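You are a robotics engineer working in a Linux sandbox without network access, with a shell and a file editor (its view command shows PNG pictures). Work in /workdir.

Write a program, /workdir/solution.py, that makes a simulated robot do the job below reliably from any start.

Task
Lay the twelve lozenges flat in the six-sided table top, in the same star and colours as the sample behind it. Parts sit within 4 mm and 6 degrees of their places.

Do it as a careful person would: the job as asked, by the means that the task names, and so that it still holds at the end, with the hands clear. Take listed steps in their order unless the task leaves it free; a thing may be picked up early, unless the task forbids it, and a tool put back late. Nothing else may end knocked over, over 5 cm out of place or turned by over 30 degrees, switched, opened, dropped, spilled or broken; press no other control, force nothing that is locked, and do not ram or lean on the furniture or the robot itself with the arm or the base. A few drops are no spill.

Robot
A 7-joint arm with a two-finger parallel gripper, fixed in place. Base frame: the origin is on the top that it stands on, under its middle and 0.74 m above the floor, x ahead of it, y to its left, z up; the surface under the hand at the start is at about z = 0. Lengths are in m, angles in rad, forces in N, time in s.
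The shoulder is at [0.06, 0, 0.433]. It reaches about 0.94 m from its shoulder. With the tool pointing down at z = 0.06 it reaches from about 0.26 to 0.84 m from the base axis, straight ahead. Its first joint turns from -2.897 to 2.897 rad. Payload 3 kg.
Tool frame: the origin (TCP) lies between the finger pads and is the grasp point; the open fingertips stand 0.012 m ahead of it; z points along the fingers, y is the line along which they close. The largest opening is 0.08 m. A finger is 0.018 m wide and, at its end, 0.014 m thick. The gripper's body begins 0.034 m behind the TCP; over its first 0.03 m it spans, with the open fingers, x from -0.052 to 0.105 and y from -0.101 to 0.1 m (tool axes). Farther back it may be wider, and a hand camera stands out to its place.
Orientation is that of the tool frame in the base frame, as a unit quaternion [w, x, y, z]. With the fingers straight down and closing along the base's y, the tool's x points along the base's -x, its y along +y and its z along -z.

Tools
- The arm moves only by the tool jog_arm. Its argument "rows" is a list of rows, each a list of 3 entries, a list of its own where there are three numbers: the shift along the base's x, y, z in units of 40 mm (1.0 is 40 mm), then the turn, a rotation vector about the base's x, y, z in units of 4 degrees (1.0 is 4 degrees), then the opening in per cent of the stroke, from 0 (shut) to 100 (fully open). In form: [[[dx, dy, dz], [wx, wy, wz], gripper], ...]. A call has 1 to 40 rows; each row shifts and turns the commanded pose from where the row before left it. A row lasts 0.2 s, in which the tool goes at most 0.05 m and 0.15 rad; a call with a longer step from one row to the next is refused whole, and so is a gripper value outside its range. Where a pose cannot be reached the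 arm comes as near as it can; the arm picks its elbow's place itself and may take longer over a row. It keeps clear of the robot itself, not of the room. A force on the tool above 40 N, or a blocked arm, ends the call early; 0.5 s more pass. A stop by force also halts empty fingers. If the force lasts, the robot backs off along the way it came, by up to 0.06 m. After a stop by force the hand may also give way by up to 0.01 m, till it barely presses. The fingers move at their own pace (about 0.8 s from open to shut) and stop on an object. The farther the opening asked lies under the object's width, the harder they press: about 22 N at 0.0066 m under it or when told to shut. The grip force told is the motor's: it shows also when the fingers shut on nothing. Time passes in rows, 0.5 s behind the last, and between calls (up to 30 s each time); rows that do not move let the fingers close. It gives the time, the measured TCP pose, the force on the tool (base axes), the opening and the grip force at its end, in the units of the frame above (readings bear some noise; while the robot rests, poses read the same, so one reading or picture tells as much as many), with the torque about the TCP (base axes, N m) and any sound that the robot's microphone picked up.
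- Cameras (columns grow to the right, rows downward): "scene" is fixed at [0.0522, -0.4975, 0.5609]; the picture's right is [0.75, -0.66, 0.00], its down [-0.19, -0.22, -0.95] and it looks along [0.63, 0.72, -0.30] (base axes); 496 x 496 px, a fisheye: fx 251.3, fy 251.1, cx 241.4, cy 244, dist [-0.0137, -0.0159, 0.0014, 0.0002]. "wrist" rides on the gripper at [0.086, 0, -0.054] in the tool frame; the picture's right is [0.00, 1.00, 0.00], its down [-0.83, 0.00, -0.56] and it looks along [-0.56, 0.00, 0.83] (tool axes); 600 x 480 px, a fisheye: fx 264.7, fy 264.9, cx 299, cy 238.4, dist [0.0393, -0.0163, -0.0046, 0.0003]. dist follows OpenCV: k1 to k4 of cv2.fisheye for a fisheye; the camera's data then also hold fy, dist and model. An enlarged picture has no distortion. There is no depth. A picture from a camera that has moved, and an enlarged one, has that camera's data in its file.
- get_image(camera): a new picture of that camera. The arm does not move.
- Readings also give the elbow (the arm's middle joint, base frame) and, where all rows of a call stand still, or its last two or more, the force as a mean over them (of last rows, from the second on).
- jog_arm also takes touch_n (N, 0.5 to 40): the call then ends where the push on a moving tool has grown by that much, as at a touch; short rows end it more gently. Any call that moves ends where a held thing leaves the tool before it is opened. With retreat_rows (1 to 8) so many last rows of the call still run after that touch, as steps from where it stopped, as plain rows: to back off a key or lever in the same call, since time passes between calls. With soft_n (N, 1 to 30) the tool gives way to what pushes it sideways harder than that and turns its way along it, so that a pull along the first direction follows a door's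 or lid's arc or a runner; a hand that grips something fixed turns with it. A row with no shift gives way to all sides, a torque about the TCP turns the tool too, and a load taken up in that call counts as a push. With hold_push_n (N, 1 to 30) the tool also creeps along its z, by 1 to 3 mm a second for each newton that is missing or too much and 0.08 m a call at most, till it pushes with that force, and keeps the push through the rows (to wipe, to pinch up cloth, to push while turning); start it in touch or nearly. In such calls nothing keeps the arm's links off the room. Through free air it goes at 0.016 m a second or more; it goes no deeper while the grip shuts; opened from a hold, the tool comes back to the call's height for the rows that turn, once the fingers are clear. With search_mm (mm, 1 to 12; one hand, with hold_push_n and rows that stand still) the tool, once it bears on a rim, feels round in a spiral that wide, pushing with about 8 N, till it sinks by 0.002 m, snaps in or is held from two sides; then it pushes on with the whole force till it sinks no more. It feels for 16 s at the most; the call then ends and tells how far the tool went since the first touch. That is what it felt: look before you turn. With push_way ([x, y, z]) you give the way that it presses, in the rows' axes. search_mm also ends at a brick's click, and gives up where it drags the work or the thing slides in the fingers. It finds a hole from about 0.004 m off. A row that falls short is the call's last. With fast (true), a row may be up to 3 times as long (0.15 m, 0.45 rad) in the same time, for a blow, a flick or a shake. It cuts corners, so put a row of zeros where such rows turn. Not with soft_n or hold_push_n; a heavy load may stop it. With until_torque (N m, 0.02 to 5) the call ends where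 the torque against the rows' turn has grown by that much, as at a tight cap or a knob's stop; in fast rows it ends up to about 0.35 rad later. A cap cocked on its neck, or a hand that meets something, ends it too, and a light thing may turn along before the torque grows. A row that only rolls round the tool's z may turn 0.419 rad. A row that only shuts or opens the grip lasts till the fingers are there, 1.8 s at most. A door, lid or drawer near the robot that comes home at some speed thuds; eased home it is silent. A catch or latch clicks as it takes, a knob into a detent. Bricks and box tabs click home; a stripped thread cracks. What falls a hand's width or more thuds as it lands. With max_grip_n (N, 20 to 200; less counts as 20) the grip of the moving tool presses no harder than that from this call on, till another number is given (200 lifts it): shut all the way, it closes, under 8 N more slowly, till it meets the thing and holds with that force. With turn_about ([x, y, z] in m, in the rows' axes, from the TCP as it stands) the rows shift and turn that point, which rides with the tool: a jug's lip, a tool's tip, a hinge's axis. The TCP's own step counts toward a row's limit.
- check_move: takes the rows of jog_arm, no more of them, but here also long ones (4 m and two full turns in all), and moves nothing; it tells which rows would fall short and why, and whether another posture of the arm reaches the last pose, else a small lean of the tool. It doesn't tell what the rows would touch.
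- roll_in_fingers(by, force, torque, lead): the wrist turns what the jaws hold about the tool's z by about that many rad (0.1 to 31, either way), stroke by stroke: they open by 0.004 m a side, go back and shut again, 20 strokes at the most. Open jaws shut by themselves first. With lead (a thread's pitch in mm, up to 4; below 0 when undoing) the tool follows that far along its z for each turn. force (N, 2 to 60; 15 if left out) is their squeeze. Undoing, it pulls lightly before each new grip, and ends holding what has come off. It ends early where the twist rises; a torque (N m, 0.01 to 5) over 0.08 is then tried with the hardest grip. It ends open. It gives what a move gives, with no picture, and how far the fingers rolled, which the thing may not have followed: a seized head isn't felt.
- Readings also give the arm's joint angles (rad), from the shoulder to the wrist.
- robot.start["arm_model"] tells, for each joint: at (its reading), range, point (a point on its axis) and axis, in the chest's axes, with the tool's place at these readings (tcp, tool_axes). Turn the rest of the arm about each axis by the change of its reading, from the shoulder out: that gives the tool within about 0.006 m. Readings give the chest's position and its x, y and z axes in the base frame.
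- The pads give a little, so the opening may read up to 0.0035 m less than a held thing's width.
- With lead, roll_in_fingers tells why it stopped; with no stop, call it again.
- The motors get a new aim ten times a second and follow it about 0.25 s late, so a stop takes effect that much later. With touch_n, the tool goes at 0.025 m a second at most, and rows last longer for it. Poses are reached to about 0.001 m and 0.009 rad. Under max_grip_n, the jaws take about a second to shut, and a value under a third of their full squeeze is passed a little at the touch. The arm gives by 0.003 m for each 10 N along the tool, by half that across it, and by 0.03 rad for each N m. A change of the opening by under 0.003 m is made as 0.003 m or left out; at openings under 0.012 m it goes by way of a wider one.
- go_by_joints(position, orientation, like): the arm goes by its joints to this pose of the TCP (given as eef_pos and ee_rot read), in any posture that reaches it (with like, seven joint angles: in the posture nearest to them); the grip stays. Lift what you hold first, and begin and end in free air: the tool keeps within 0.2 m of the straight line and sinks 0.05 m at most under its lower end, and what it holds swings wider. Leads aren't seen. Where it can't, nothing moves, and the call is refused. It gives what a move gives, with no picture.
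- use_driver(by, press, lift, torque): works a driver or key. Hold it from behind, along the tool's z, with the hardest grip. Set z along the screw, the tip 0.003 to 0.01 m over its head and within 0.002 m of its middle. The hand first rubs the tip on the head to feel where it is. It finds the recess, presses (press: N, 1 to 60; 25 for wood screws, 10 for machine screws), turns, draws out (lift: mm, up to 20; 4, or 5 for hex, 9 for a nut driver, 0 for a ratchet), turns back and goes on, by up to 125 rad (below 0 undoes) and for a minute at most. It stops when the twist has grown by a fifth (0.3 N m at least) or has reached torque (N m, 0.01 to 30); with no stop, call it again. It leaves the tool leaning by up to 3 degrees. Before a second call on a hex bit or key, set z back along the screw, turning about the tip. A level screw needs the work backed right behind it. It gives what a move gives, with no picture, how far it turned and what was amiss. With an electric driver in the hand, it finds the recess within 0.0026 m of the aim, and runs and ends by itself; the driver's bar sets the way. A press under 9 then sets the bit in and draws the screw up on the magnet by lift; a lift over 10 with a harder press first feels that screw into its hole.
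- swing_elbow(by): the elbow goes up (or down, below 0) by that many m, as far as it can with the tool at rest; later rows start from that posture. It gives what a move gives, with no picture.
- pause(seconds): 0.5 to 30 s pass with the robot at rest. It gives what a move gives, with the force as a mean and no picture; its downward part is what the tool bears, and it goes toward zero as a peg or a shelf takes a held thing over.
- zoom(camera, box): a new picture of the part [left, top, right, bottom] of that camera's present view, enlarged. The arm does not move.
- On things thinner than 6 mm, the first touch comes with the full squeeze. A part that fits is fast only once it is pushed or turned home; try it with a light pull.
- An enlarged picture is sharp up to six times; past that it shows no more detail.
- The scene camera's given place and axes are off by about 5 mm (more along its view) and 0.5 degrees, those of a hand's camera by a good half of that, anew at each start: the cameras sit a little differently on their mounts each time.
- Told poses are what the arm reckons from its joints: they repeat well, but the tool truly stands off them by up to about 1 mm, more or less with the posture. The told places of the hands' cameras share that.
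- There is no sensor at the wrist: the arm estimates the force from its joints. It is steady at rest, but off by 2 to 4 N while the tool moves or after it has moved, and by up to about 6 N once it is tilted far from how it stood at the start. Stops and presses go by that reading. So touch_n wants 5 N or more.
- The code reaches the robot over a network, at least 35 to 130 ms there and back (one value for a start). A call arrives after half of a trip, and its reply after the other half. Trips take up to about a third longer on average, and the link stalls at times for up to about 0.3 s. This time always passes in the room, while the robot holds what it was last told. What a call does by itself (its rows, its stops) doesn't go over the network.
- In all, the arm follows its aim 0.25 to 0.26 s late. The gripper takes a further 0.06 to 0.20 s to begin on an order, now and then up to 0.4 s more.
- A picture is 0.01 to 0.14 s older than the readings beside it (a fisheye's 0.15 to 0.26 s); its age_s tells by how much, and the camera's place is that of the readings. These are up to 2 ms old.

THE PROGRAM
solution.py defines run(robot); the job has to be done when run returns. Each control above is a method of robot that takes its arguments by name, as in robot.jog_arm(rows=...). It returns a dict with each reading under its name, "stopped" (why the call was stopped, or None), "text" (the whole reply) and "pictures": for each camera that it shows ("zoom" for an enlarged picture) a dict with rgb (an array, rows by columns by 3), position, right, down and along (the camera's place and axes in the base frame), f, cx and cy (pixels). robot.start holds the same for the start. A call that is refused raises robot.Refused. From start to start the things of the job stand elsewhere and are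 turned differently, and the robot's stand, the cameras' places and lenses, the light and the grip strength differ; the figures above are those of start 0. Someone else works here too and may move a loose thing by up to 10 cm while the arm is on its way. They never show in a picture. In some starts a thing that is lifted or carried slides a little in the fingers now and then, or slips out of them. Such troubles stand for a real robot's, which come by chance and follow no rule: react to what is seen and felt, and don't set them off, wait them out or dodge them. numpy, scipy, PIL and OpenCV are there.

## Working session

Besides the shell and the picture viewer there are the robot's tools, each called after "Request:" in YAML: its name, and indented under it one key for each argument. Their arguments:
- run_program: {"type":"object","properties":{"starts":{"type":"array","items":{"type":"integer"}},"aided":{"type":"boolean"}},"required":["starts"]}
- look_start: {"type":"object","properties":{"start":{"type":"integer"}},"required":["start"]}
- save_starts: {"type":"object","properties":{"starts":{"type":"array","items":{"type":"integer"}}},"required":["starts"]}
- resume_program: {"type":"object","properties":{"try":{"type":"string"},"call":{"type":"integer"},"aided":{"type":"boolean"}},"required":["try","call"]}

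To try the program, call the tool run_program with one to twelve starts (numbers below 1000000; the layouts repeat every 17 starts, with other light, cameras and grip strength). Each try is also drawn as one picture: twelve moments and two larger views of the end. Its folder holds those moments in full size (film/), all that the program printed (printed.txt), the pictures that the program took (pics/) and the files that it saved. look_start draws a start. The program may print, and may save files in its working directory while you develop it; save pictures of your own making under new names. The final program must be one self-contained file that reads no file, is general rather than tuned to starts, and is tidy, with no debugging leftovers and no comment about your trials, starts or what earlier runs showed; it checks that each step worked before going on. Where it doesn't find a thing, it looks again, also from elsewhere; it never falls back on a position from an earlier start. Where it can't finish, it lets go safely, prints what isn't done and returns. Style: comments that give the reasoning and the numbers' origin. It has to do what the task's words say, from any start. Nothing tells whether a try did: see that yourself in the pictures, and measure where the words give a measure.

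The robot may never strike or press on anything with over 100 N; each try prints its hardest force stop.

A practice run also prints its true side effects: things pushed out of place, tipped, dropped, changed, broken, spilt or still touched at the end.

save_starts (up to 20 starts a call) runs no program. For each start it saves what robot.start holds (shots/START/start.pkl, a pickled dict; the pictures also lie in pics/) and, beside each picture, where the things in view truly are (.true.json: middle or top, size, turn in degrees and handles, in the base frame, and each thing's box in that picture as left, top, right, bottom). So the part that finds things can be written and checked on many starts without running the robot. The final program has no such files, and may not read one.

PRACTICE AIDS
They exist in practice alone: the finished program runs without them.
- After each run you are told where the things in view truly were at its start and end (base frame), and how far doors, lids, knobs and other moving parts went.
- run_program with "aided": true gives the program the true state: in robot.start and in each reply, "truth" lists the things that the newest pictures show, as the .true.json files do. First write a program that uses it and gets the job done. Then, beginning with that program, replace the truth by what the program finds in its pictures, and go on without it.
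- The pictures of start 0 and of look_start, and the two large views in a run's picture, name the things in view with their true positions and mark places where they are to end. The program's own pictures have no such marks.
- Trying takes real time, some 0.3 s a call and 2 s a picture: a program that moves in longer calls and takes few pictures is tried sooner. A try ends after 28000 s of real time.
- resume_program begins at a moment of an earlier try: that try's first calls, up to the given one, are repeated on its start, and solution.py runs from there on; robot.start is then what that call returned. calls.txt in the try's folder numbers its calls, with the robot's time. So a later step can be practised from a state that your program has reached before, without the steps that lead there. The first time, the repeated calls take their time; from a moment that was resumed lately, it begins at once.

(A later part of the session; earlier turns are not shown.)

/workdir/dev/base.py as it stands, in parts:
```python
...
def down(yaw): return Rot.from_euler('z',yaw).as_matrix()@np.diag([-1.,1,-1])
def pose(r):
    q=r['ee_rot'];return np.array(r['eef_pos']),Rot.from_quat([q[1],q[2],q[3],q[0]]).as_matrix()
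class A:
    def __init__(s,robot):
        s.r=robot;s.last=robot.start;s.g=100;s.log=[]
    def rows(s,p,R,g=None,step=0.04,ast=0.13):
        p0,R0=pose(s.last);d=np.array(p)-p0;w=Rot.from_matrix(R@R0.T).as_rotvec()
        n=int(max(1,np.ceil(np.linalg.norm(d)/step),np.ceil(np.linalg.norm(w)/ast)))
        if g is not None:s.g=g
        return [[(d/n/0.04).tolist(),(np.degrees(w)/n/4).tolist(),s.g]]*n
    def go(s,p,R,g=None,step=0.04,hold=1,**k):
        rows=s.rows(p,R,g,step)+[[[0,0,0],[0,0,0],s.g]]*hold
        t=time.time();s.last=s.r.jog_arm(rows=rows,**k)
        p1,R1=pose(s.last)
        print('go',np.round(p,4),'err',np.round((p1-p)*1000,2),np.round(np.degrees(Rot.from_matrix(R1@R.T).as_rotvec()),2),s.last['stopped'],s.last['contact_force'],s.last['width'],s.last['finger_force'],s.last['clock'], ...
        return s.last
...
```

View /tmp/v/a.png

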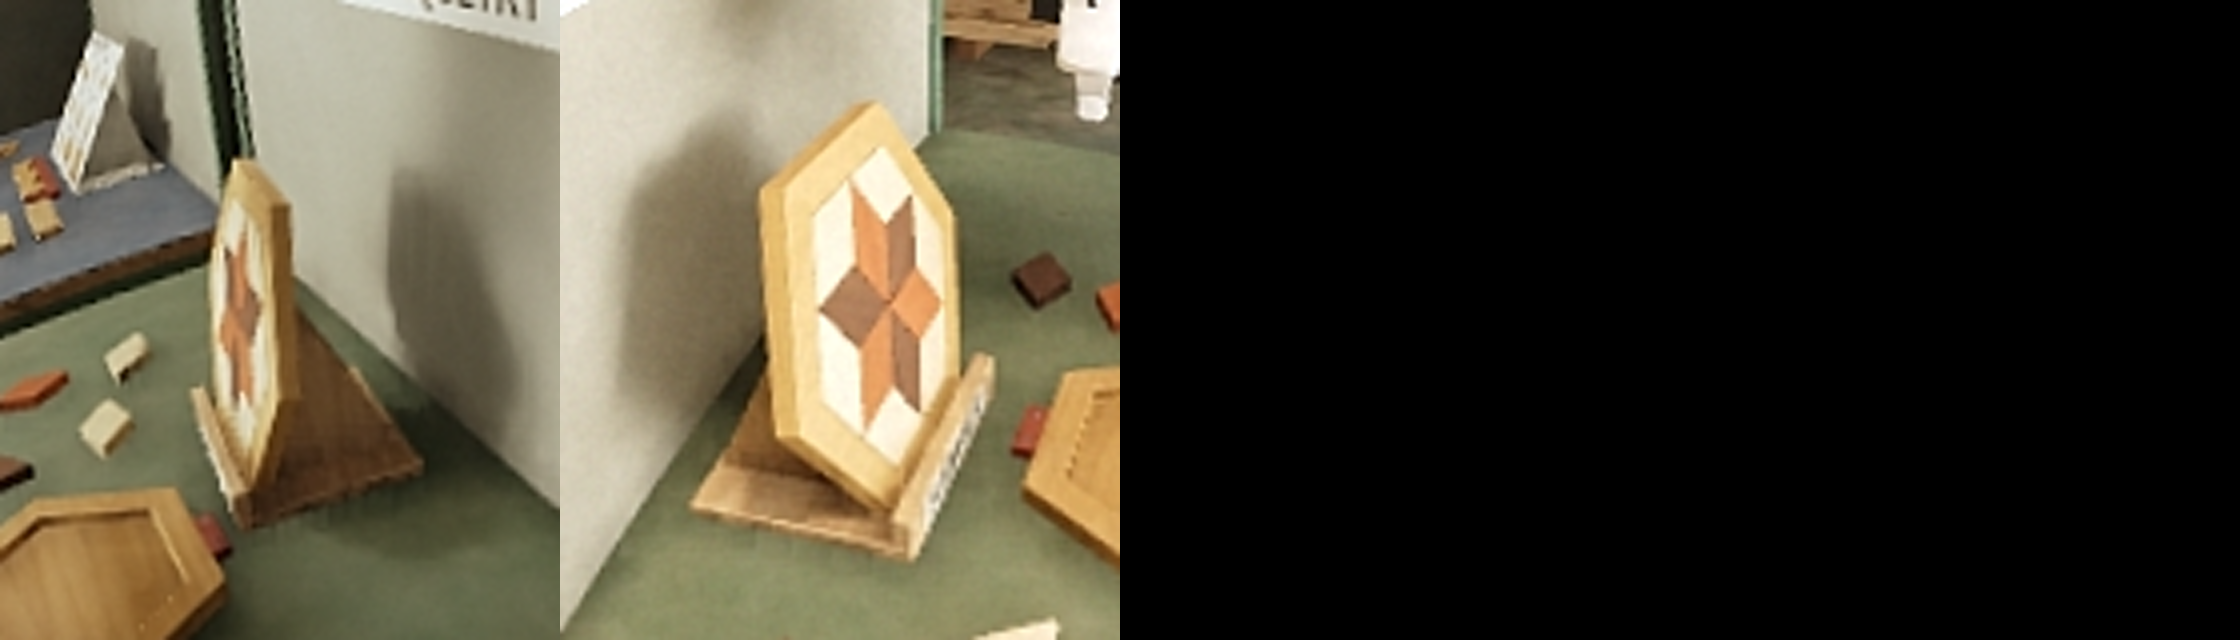

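```bash
cd /workdir; python3 - <<'E'
s=open('dev/base.py').read()
s=s.replace("s.g=100;s.log=[]","s.g=100;s.log=[];s.cmd=pose(robot.start)")
s=s.replace("p0,R0=pose(s.last);d=","p0,R0=s.cmd;d=")
s=s.replace("        p1,R1=pose(s.last)\n","        p1,R1=pose(s.last);s.cmd=(np.array(p,float),R)\n        if s.last['stopped'] or np.linalg.norm(p1-p)>0.004: s.cmd=(p1,R1);print(s.last['text'][-300:])\n")
s=s.replace("list(s.last.get('pictures',{})),round","s.last['joint angles'],round")
open('dev/base.py','w').write(s)
E
cp dev/base.py solution.py; cat >> solution.py <<'E'
def chk(a,poses):
    p0,R0=a.cmd;rows=[]
    for p,R in poses:
        rows.append([((np.array(p)-p0)/0.04).tolist(),(np.degrees(Rot.from_matrix(R@R0.T).as_rotvec())/4).tolist(),100]);p0,R0=np.array(p),R
    t=time.time();r=a.r.check_move(rows=rows);return r['text'][:230],round(time.time()-t,1)
def pitched(yaw,t): return down(np.radians(yaw))@Rot.from_euler('y',t,degrees=True).as_matrix()
def run(robot):
    a=A(robot)
    a.go([0.38,0.0,0.1],down(0))
    for x in (0.29,0.275,0.26,0.24):
        for yaw in (0,30,90,150):
            print(x,yaw,chk(a,[([0.38,0,0.1],down(np.radians(yaw))),([x,0,0.07],down(np.radians(yaw))),([x,0,0.03],down(np.radians(yaw)))]))
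    for (x,y,yaws) in ((0.204,0,(0,35,180,215,-84,96)),(0.193,-0.102,(-89,30,91,210))):
      for yaw in yaws:
        for t in (-40,-30,-20,20,30,40):
            R=pitched(yaw,t)
            if R[:2,2]@[x-.06,y]>0: continue
            print(x,y,yaw,t,chk(a,[([0.38,0,0.1],down(np.radians(yaw/2))),([0.38,0,0.1],R),([x+0.05,y,0.06],R),([x,y,0.022],R)]))
    for yaw in (30,90):
        a.go([0.33,0.0,0.07],down(np.radians(yaw)))
        a.go([0.273,0.0,0.07],down(np.radians(yaw)))
        a.go([0.273,0.0,0.045],down(np.radians(yaw)),step=0.01)
        a.go([0.33,0.0,0.07],down(np.radians(yaw)))
    rng=np.random.default_rng(0)
    for k in range(5):
        p=np.array([0.37,0.0,0.06])+rng.uniform(-1,1,3)*[0.06,0.08,0];R=down(rng.uniform(-1,2))
        print('target');a.go(p,R)
        for i in range(4):
            p1,R1=pose(a.last);print('   true err',np.round((p1-p)*1000,2),np.round(np.degrees(Rot.from_matrix(R1@R.T).as_rotvec()),2))
            a.go(a.cmd[0]+p-p1,R@R1.T@a.cmd[1])
        for i in range(4):
            a.go(a.cmd[0]-[0,0,0.004],a.cmd[1],step=0.002)
            p1,R1=pose(a.last);print('   true err',np.round((p1-p)*1000,2),np.round(np.degrees(Rot.from_matrix(R1@R.T).as_rotvec()),2))
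        a.go(p,R)
E
```

```text
(no output)
```

Request:
run_program:
  starts: [7]
  aided: true

```text
start 7: the program ran to its end; ended at 92 s after 105 calls; force stops 0; side effects: none; picture: runs/004_start7/film.png
truly, at the start (base frame, m): maple lozenge middle [0.23, 0.239, 0.009], turned -61.0 degrees; maple lozenge middle [0.35, -0.25, 0.009], turned -25.0 degrees; maple lozenge middle [0.522, 0.415, 0.009], turned -144.0 degrees; maple lozenge middle [0.172, -0.397, 0.009], turned -77.0 degrees; maple lozenge middle [0.46, 0.251, 0.009], turned -115.0 degrees; maple lozenge middle [0.326, -0.409, 0.009], turned 26.0 degrees; walnut lozenge middle [0.35, 0.25, 0.009], turned -25.0 degrees; cherry lozenge middle [0.462, -0.236, 0.009], turned -95.0 degrees; walnut lozenge middle [0.202, -0.241, 0.009], turned -78.0 degrees; cherry lozenge middle [0.369, 0.433, 0.009], turned -20.0 degrees; walnut lozenge middle [0.551, -0.249, 0.009], turned -84.0 degrees; cherry lozenge middle [0.145, 0.396, 0.009], turned -135.0 degrees; sample middle [0.644, 0.061, 0.144], turned -91.0 degrees; table top middle [0.355, 0.0, 0.01], turned -90.0 degrees
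truly, at the end (base frame, m): maple lozenge middle [0.23, 0.239, 0.009], turned -61.0 degrees; maple lozenge middle [0.522, 0.415, 0.009], turned -144.0 degrees; maple lozenge middle [0.172, -0.397, 0.009], turned -77.0 degrees; maple lozenge middle [0.46, 0.251, 0.009], turned -115.0 degrees; walnut lozenge middle [0.35, 0.25, 0.009], turned -25.0 degrees; cherry lozenge middle [0.462, -0.236, 0.009], turned -95.0 degrees; walnut lozenge middle [0.202, -0.241, 0.009], turned -78.0 degrees; cherry lozenge middle [0.369, 0.433, 0.009], turned -20.0 degrees; walnut lozenge middle [0.551, -0.249, 0.009], turned -84.0 degrees; cherry lozenge middle [0.145, 0.396, 0.009], turned -135.0 degrees; table top middle [0.355, 0.0, 0.01], turned -90.0 degrees; sample middle [0.644, 0.061, 0.144], turned -91.0 degrees
-0.09  -0.07 -12.  ] [-0.25 -0.06  0.03]
go [ 0.4135 -0.0749  0.0432] err [-0.64  0.33  1.4 ] [-0.17 -0.19  0.41] None [0.5, -1.1, 2.0] 0.0799 0.2 78.2 [-0.216, 0.635, 0.173, 2.609, 0.833, -0.145, -0.433] 0.6
   true err [ 1.00e-02  3.00e-02 -1.54e+01] [-0.25 -0.06  0.03]
go [ 0.4129 -0.0746  0.06  ] err [-0.99  0.73  1.3 ] [ 0.22 -0.05  0.14] None [0.7, -0.9, 0.1] 0.0799 0.1 79.2 [-0.18, 0.565, 0.14, 2.642, 0.838, -0.094, -0.426] 0.3
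target
go [0.4136 0.0066 0.06  ] err [-0.38  0.37  0.8 ] [ 0.03 -0.23  0.27] None [-0.8, -2.3, 0.1] 0.0799 0.0 81.2 [0.002, 0.56, 0.136, 2.697, 0.562, -0.134, -0.712] 0.5
   true err [-0.38  0.37  0.8 ] [ 0.03 -0.23  0.27]
go [0.414  0.0063 0.0592] err [-0.76 -0.17  1.5 ] [-0.03  0.23  0.43] None [-0.2, -1.5, 0.2] 0.0799 0.0 82.2 [0.019, 0.557, 0.119, 2.693, 0.564, -0.117, -0.712] 0.3
   true err [-0.38 -0.53  0.7 ] [-0.06  0.45  0.16]
go [0.4143 0.0068 0.0585] err [-0.24 -0.5   1.  ] [0.1  0.13 0.01] None [0.6, -1.5, 0.8] 0.0799 0.0 83.2 [0.0, 0.565, 0.136, 2.691, 0.565, -0.134, -0.709] 0.5
   true err [ 0.52 -0.33 -0.5 ] [ 0.13 -0.1  -0.41]
go [0.4138 0.0071 0.059 ] err [-0.73  0.16  0.9 ] [0.23 0.03 0.17] None [0.7, -1.4, 0.2] 0.0799 0.0 84.1 [0.0, 0.564, 0.138, 2.695, 0.562, -0.136, -0.712] 0.3
   true err [-0.48  0.67 -0.1 ] [ 0.13 -0.1   0.16]
go [0.4143 0.0065 0.0591] err [-0.91 -0.27  0.8 ] [ 0.35 -0.07  0.33] None [0.1, -0.8, 0.3] 0.0799 0.0 85.1 [-0.002, 0.564, 0.138, 2.695, 0.56, -0.134, -0.714] 0.2
go [0.4143 0.0065 0.0551] err [-0.91 -0.07  1.4 ] [ 0.37 -0.18  0.33] None [0.1, -1.3, 1.4] 0.0799 0.1 86.3 [-0.009, 0.578, 0.143, 2.69, 0.557, -0.143, -0.714] 0.3
   true err [-0.18 -0.23 -3.5 ] [ 0.14 -0.21  0.16]
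go [0.4143 0.0065 0.0511] err [-0.81  0.13  1.  ] [ 0.35 -0.07  0.33] None [-0.1, -0.3, 1.6] 0.0799 0.1 87.7 [-0.016, 0.595, 0.148, 2.681, 0.553, -0.154, -0.714] 0.3
   true err [-0.08 -0.03 -7.9 ] [ 0.13 -0.1   0.16]
go [0.4143 0.0065 0.0471] err [-0.31  0.13  1.2 ] [ 0.37 -0.18  0.33] None [-0.4, 0.0, 1.0] 0.0799 0.0 89.1 [-0.021, 0.609, 0.152, 2.674, 0.55, -0.162, -0.714] 0.6
   true err [  0.42  -0.03 -11.7 ] [ 0.14 -0.21  0.16]
go [0.4143 0.0065 0.0431] err [-0.71  0.03  1.8 ] [ 0.35 -0.07  0.33] None [1.1, -1.0, 1.4] 0.0799 0.1 90.5 [-0.028, 0.623, 0.155, 2.669, 0.546, -0.171, -0.712] 0.3
   true err [  0.02  -0.13 -15.1 ] [ 0.13 -0.1   0.16]
go [0.4136 0.0066 0.06  ] err [-0.78  0.47  1.1 ] [ 0.14 -0.21  0.16] None [0.0, -1.5, 0.4] 0.0799 0.1 91.5 [0.0, 0.559, 0.136, 2.698, 0.557, -0.133, -0.707] 0.3
```

```bash
cd /workdir; f=$(ls -d runs/*_start7 | tail -1); grep -v '^go' $f/printed.txt | cut -c1-250 | sed 's/(1 is at the shoulder)//g; s/would fall short//'; grep '^go' $f/printed.txt | head -20 | cut -c1-200
```

```text
0.29 0 ('every row is in reach', 0.1)
0.29 30 ('every row is in reach', 0.1)
0.29 90 ('every row is in reach', 0.1)
0.29 150 ('every row is in reach', 0.3)
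0.275 0 ('every row is in reach', 0.1)
0.275 30 ('every row is in reach', 0.1)
0.275 90 ('every row is in reach', 0.2)
0.275 150 ('every row is in reach', 0.3)
0.26 0 (': row 2, 3 (row 2: joint 4, 6 at its end ; short by 0.012 m and 0.0 rad; another posture of the arm reaches the last pose)', 0.1)
0.26 30 ('every row is in reach', 0.1)
0.26 90 (": row 2, 3 (row 2: the arm would meet the robot's body; short by 0.006 m and 0.0 rad; no clear posture reaches the last pose from here; it does with the tool turned by [-0.262, 0.0, 0.0] rad about the base axes)", 0.3)
0.26 150 ('every row is in reach', 0.3)
0.24 0 (': row 2, 3 (row 2: joint 4, 6 at its end ; short by 0.034 m and 0.0 rad; no clear posture reaches the last pose from here; it does with the tool turned by [0.0, 0.262, 0.0] rad about the base ', 0.1)
0.24 30 (": row 2, 3 (row 2: the arm would meet the robot's body; short by 0.003 m and 0.0 rad; no clear posture reaches the last pose from here; it does with the tool turned by [-0.244, 0.07, 0.0] rad about the base axes)", 0.2)
0.24 90 (": row 2, 3 (row 2: the arm would meet the robot's body; short by 0.027 m and 0.0 rad; no clear posture reaches the last pose from here; it does with the tool turned by [0.0, 0.262, 0.0] rad about the base axes)", 0.3)
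0.24 150 ('every row is in reach', 0.3)
0.204 0 0 20 (": row 4 (row 4: the arm would meet the robot's body; short by 0.045 m and 0.0 rad; no clear posture reaches the last pose from here; it does with the tool turned by [-0.349, 0.367, 0.122] rad about the base axes)", 0.2)
0.204 0 0 30 (": row 4 (row 4: the arm would meet the robot's body; short by 0.02 m and 0.0 rad; no clear posture reaches the last pose from here; it does with the tool turned by [-0.157, 0.192, 0.087] rad about the base axes)", 0.2)
0.204 0 0 40 ('every row is in reach', 0.1)
0.204 0 35 20 (": row 4 (row 4: the arm would meet the robot's body; short by 0.016 m and 0.0 rad; no clear posture reaches the last pose from here; it does with the tool turned by [-0.157, 0.209, 0.0] rad about the base axes)", 0.2)
0.204 0 35 30 (": row 4 (row 4: the arm would meet the robot's body; short by 0.005 m and 0.0 rad; no clear posture reaches the last pose from here; it does with the tool turned by [-0.157, 0.209, 0.0] rad about the base axes)", 0.2)
0.204 0 35 40 ('every row is in reach', 0.1)
0.204 0 180 -40 ('every row is in reach', 0.1)
0.204 0 180 -30 ('every row is in reach', 0.1)
0.204 0 180 -20 ('every row is in reach', 0.1)
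0.204 0 215 -40 ('every row is in reach', 0.1)
0.204 0 215 -30 ('every row is in reach', 0.1)
0.204 0 215 -20 ('every row is in reach', 0.4)
0.204 0 -84 20 (": row 4 (row 4: the arm would meet the robot's body; short by 0.056 m and 0.0 rad; no clear posture reaches the last pose from here)", 0.3)
0.204 0 -84 30 (": row 4 (row 4: the arm would meet the robot's body; short by 0.053 m and 0.0 rad; no clear posture reaches the last pose from here)", 0.3)
0.204 0 -84 40 (": row 4 (row 4: the arm would meet the robot's body; short by 0.054 m and 0.0 rad; no clear posture reaches the last pose from here)", 0.3)
0.204 0 96 -40 (": row 4 (row 4: the arm would meet the robot's body; short by 0.054 m and 0.0 rad; no clear posture reaches the last pose from here)", 0.3)
0.204 0 96 -30 (": row 4 (row 4: the arm would meet the robot's body; short by 0.061 m and 0.0 rad; no clear posture reaches the last pose from here)", 0.3)
0.204 0 96 -20 (": row 3, 4 (row 3: the arm would meet the robot's body; short by 0.008 m and 0.0 rad; no clear posture reaches the last pose from here)", 0.3)
0.193 -0.102 -89 20 (": row 3, 4 (row 3: the arm would meet the robot's body; short by 0.007 m and 0.0 rad; no clear posture reaches the last pose from here)", 0.6)
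0.193 -0.102 -89 30 (": row 3, 4 (row 3: the arm would meet the robot's body; short by 0.007 m and 0.0 rad; no clear posture reaches the last pose from here; it does with the tool turned by [0.367, 0.332, 0.192] rad about the base axe
0.193 -0.102 -89 40 (": row 3, 4 (row 3: the arm would meet the robot's body; short by 0.007 m and 0.0 rad; no clear posture reaches the last pose from here; it does with the tool turned by [0.262, 0.0, 0.0] rad about the base axes)",
0.193 -0.102 30 20 (": row 4 (row 4: the arm would meet the robot's body; short by 0.007 m and 0.0 rad; no clear posture reaches the last pose from here; it does with the tool turned by [-0.244, 0.07, 0.07] rad about the base axes)", 
0.193 -0.102 30 30 ('every row is in reach', 0.2)
0.193 -0.102 30 40 ('every row is in reach', 0.1)
0.193 -0.102 91 -40 (": row 3, 4 (row 3: the arm would meet the robot's body; short by 0.007 m and 0.0 rad; no clear posture reaches the last pose from here; it does with the tool turned by [0.262, 0.0, 0.0] rad about the base axes)",
0.193 -0.102 91 -30 (": row 3, 4 (row 3: the arm would meet the robot's body; short by 0.007 m and 0.0 rad; no clear posture reaches the last pose from here; it does with the tool turned by [0.367, 0.332, 0.192] rad about the base axe
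0.193 -0.102 91 -20 (": row 3, 4 (row 3: the arm would meet the robot's body; short by 0.007 m and 0.0 rad; no clear posture reaches the last pose from here)", 0.3)
0.193 -0.102 210 -40 ('every row is in reach', 0.1)
0.193 -0.102 210 -30 ('every row is in reach', 0.1)
0.193 -0.102 210 -20 (": row 4 (row 4: the arm would meet the robot's body; short by 0.005 m and 0.0 rad; no clear posture reaches the last pose from here; it does with the tool turned by [0.209, 0.122, -0.087] rad about the base axes
29]
out of reach, approached as far as the arm can: row 3 (row 3: joint 4, 6 at its end ; short by 0.004 m and 0.0 rad)
joints allow a turn about the tool's z of: [2.793, -3.316]
chest position: [-0.0, 0.0, 0.4328]
chest axes: [[1.0, 0.0, 0.0], [0.0, 1.0, 0.0], [0.0, 0.0, 1.0]]
target
   true err [ 0.46 -0.07 -0.3 ] [0.05 0.1  0.2 ]
   true err [ 0.36 -0.07 -0.3 ] [0.05 0.1  0.35]
   true err [-0.84 -0.47 -0.6 ] [ 0.05  0.1  -0.16]
   true err [0.16 0.73 0.5 ] [-0.11 -0.46 -0.16]
   true err [-0.14  0.03 -4.1 ] [ 0.21  0.15 -0.16]
   true err [ 0.06 -0.07 -7.5 ] [ 0.21  0.15 -0.16]
   true err [  0.26  -0.07 -11.5 ] [ 0.21  0.15 -0.16]
   true err [  0.46   0.13 -15.6 ] [ 0.21  0.15 -0.16]
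target
   true err [-0.89  0.66  0.1 ] [0.  0.  0.3]
   true err [0.21 0.36 0.1 ] [ 0.    0.   -0.27]
   true err [ 0.61 -0.54 -0.1 ] [0.  0.  0.3]
   true err [-0.69  0.16 -0.1 ] [ 0.    0.   -0.27]
   true err [ 0.11  0.46 -4.1 ] [0.  0.  0.3]
   true err [ 0.41  0.36 -8.1 ] [0.  0.  0.3]
   true err [  0.51   0.36 -12.1 ] [0.  0.  0.3]
   true err [  0.41   0.26 -15.5 ] [0.  0.  0.3]
target
   true err [-0.53  0.69 -0.1 ] [-0.05 -0.1   0.21]
   true err [-0.03 -0.21  0.1 ] [-0.05 -0.1   0.21]
   true err [-0.03 -0.11  0.  ] [ 0.26 -0.01 -0.15]
   true err [-0.03 -0.01  0.  ] [ 0.26 -0.01 -0.15]
   true err [-0.23  0.09 -4.2 ] [-0.31 -0.09 -0.15]
   true err [ 0.17  0.49 -8.  ] [-0.31 -0.09 -0.05]
   true err [  0.17   0.09 -11.2 ] [-0.31 -0.09 -0.05]
   true err [-3.30e-01 -1.00e-02 -1.53e+01] [-0.31 -0.09 -0.05]
target
   true err [-0.19  1.43  0.5 ] [-0.14 -0.08  0.28]
   true err [-0.69 -0.87  0.2 ] [ 0.22 -0.05  0.03]
   true err [ 0.31 -0.57  0.  ] [0.25 0.06 0.03]
   true err [-0.09  0.33  0.1 ] [-0.25 -0.06  0.03]
   true err [-0.39  0.53 -3.7 ] [-0.25 -0.06  0.03]
   true err [-0.29  0.03 -7.8 ] [-0.25 -0.06  0.03]
   true err [ -0.09  -0.07 -12.  ] [-0.25 -0.06  0.03]
   true err [ 1.00e-02  3.00e-02 -1.54e+01] [-0.25 -0.06  0.03]
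target
   true err [-0.38  0.37  0.8 ] [ 0.03 -0.23  0.27]
   true err [-0.38 -0.53  0.7 ] [-0.06  0.45  0.16]
   true err [ 0.52 -0.33 -0.5 ] [ 0.13 -0.1  -0.41]
   true err [-0.48  0.67 -0.1 ] [ 0.13 -0.1   0.16]
   true err [-0.18 -0.23 -3.5 ] [ 0.14 -0.21  0.16]
   true err [-0.08 -0.03 -7.9 ] [ 0.13 -0.1   0.16]
   true err [  0.42  -0.03 -11.7 ] [ 0.14 -0.21  0.16]
   true err [  0.02  -0.13 -15.1 ] [ 0.13 -0.1   0.16]
go [0.38 0.   0.1 ] err [-0.2  0.   0.2] [0. 0. 0.] None [0.9, -0.6, 1.4] 0.0799 0.1 2.2 [-0.012, 0.374, 0.087, 2.871, 0.307, -0.106, -0.236] 0.5
go [0.33 0.   0.07] err [-0.1  0.4  0.2] [-0.14  0.08  0.02] None [2.5, -1.0, 1.7] 0.0799 0.1 7.8 [-0.017, 0.515, 0.037, 2.953, 0.065, -0.326, -0.571] 0.4
go [0.273 0.    0.07 ] err [ 1.   0.6 -0.2] [-0.14  0.08 -0.09] None [1.1, -1.0, 0.2] 0.0799 0.1 10.1 [-0.438, 0.67, 0.511, 3.032, 0.597, -0.578, -1.063] 0.5
go [0.273 0.    0.045] err [-0.1  1.1  4.4] [-0.06  0.22 -0.09] None [-0.4, -1.6, 1.5] 0.0799 0.0 11.3 [-0.035, 0.695, 0.051, 3.025, 0.065, -0.574, -0.572] 0.5
go [0.33 0.   0.07] err [ 0.  -0.9 -1.3] [-0.14  0.08 -0.09] None [-0.2, -0.9, 0.8] 0.0799 0.0 13.2 [-0.026, 0.522, 0.042, 2.95, 0.073, -0.328, -0.581] 0.4
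go [0.33 0.   0.07] err [ 0.3 -0.6 -1.4] [-0.24  0.08  0.16] None [0.6, -0.6, 0.8] 0.0799 0.0 15.8 [0.15, 0.534, -0.211, 2.939, -0.318, -0.337, -1.307] 0.6
go [0.273 0.    0.07 ] err [ 1.  -1.3 -1.2] [0.   0.   0.16] None [0.6, 0.1, -0.3] 0.0799 0.0 17.9 [-0.438, 0.67, 0.496, 3.033, 0.574, -0.578, -2.107] 0.7
go [0.273 0.    0.045] err [ 0.9 -1.2  1. ] [-0.16  0.32  0.08] None [0.3, -1.6, 1.7] 0.0799 0.1 19.4 [-0.066, 0.709, 0.07, 3.014, 0.086, -0.576, -1.658] 0.4
go [0.33 0.   0.07] err [ 0.7 -0.3 -0.1] [-0.08  0.24  0.08] None [-0.4, -0.6, -0.3] 0.0799 0.1 20.6 [-0.04, 0.515, 0.061, 2.95, 0.099, -0.319, -1.653] 0.3
go [ 0.3864 -0.0368  0.06  ] err [ 0.46 -0.07 -0.3 ] [0.05 0.1  0.2 ] None [-0.9, -1.0, 0.7] 0.0799 0.0 25.4 [-0.255, 0.597, 0.333, 2.676, 1.056, -0.209, -0.077] 1.1
go [ 0.386  -0.0368  0.0603] err [ 0.83 -0.13 -0.6 ] [0.1  0.2  0.55] None [-1.0, -0.9, 0.8] 0.0799 0.0 26.4 [-0.255, 0.597, 0.333, 2.676, 1.056, -0.209, -0.079] 0.5
go [ 0.3856 -0.0367  0.0606] err [-0.01 -0.6  -1.2 ] [0.16 0.31 0.39] None [0.1, -1.1, 0.8] 0.0799 0.1 27.4 [-0.264, 0.599, 0.34, 2.677, 1.058, -0.215, -0.073] 0.3
go [ 0.3864 -0.0362  0.0612] err [ 0.16  0.14 -0.7 ] [ 0.05 -0.15  0.23] None [0.0, -1.5, 1.0] 0.0799 0.0 28.4 [-0.281, 0.602, 0.361, 2.681, 1.056, -0.236, -0.072] 0.3
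go [ 0.3863 -0.037   0.0607] err [ 0.22  0.07 -0.5 ] [ 0.26 -0.    0.07] None [-0.1, -0.3, 0.4] 0.0799 0.1 29.4 [-0.244, 0.592, 0.325, 2.674, 1.07, -0.201, -0.079] 0.3
go [ 0.3863 -0.037   0.0567] err [ 0.02  0.17 -0.8 ] [ 0.26 -0.    0.07] None [0.9, -1.4, 0.9] 0.0799 0.2 30.8 [-0.265, 0.613, 0.34, 2.669, 1.059, -0.218, -0.079] 0.3
go [ 0.3863 -0.037   0.0527] err [ 0.22  0.07 -0.2 ] [ 0.26 -0.    0.07] None [0.9, -0.9, 1.8] 0.0799 0.1 32.1 [-0.281, 0.628, 0.351, 2.663, 1.051, -0.232, -0.079] 0.6
go [ 0.3863 -0.037   0.0487] err [ 0.42  0.07 -0.2 ] [ 0.26 -0.    0.07] None [1.1, -0.1, 1.8] 0.0799 0.1 33.5 [-0.325, 0.663, 0.398, 2.63, 1.148, -0.26, -0.185] 0.3
go [ 0.3863 -0.037   0.0447] err [ 0.62  0.27 -0.3 ] [ 0.26 -0.    0.07] None [0.3, -0.8, 2.1] 0.0799 0.0 34.9 [-0.342, 0.682, 0.412, 2.625, 1.133, -0.279, -0.182] 0.3
go [ 0.3864 -0.0368  0.06  ] err [-0.04  0.23  0.1 ] [ 0.1  -0.05  0.2 ] None [0.3, -1.0, 0.9] 0.0799 0.0 35.9 [-0.278, 0.607, 0.367, 2.651, 1.178, -0.22, -0.194] 0.3
go [0.4076 0.066  0.06  ] err [-0.89  0.66  0.1 ] [0.  0.  0.3] None [0.7, -1.4, 0.0] 0.0799 0.0 40.1 [0.18, 0.555, 0.07, 2.719, 0.269, -0.138, -1.223] 1.2
```

```bash
cd /workdir; cat > solution.py <<'E'
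import numpy as np, pickle, time
from scipy.spatial.transform import Rotation as Rot
AXIS=np.array([0.06,0.0]);FLIP=np.diag([-1.,1,-1])
def rz(a): return Rot.from_rotvec([0,0,a]).as_matrix()
def frame(R,p):
    T=np.eye(4);T[:3,:3]=R;T[:3,3]=p;return T
def from_polar(c):
    r,az,z,psi,tx,ty=c
    return frame(rz(az+psi)@Rot.from_rotvec([tx,ty,0]).as_matrix()@FLIP,[AXIS[0]+r*np.cos(az),r*np.sin(az),z])
def to_polar(T):
    d=T[:2,3]-AXIS;az=np.arctan2(d[1],d[0]);q=Rot.from_matrix(T[:3,:3]@FLIP).as_quat()
    yaw=2*np.arctan2(q[2],q[3]);t=Rot.from_matrix(rz(-yaw)@T[:3,:3]@FLIP).as_rotvec()
    return np.array([np.hypot(*d),az,T[2,3],(yaw-az+2.356)%(2*np.pi)-2.356,t[0],t[1]])
def pose(r):
    q=r['ee_rot'];return frame(Rot.from_quat([q[1],q[2],q[3],q[0]]).as_matrix(),r['eef_pos'])
def run(robot):
    aim=[pose(robot.start)];log=[('start',robot.start)]
    def go(T):
        a,b=to_polar(aim[0]),to_polar(T);d=b-a
        n=int(np.ceil(max(np.linalg.norm([d[0],d[1]*max(a[0],b[0]),d[2]])/0.045,(abs(d[1]+d[3])+np.hypot(d[4],d[5]))/0.14,1)))
        rows=[];A=aim[0]
        for i in range(1,n+1):
            B=from_polar(a+d*i/n)
            rows.append([((B[:3,3]-A[:3,3])/0.04).tolist(),(np.degrees(Rot.from_matrix(B[:3,:3]@A[:3,:3].T).as_rotvec())/4).tolist(),100]);A=B
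        rows.append([[0,0,0],[0,0,0],100])
        r=robot.jog_arm(rows=rows);P=pose(r);aim[0]=T
        e=np.linalg.norm(P[:3,3]-T[:3,3])
        if e>0.004 or r['stopped']: aim[0]=P;print('short',e,r['stopped'],r['joint angles'])
    def pic(tag):
        r=robot.get_image(camera='wrist');log.append((tag,r));return r
    c=to_polar(aim[0]);c[2]=max(c[2],0.31);go(from_polar(c))
    tray=None
    for az in (80,48,16,-16,-48,-80):
        go(from_polar([0.30,np.radians(az),0.31,0,0,0]));r=pic('survey')
        for t in r['truth']:
            if t['name']=='table top':tray=t
    c=np.array(tray['centre'][:2]);d=c-AXIS;az=np.arctan2(d[1],d[0])
    go(from_polar([0.32,az,0.31,0,0,0]))
    for psi,z,f,l in ((0,0.19,0.03,0),(-70,0.14,0.02,0),(0,0.10,0.02,0.07),(0,0.10,0.02,-0.07),(90,0.14,0.02,0),(170,0.14,0.0,0)):
        y=az+np.radians(psi)
        p=c+f*np.array([np.cos(az),np.sin(az)])+l*np.array([-np.sin(az),np.cos(az)])
        go(frame(rz(y)@FLIP,[*p,z]));pic('tray')
    pickle.dump([(t,dict(r,pictures={k:dict(v) for k,v in r['pictures'].items()})) for t,r in log],open('log.pkl','wb'))
E
```

```text
(no output)
```

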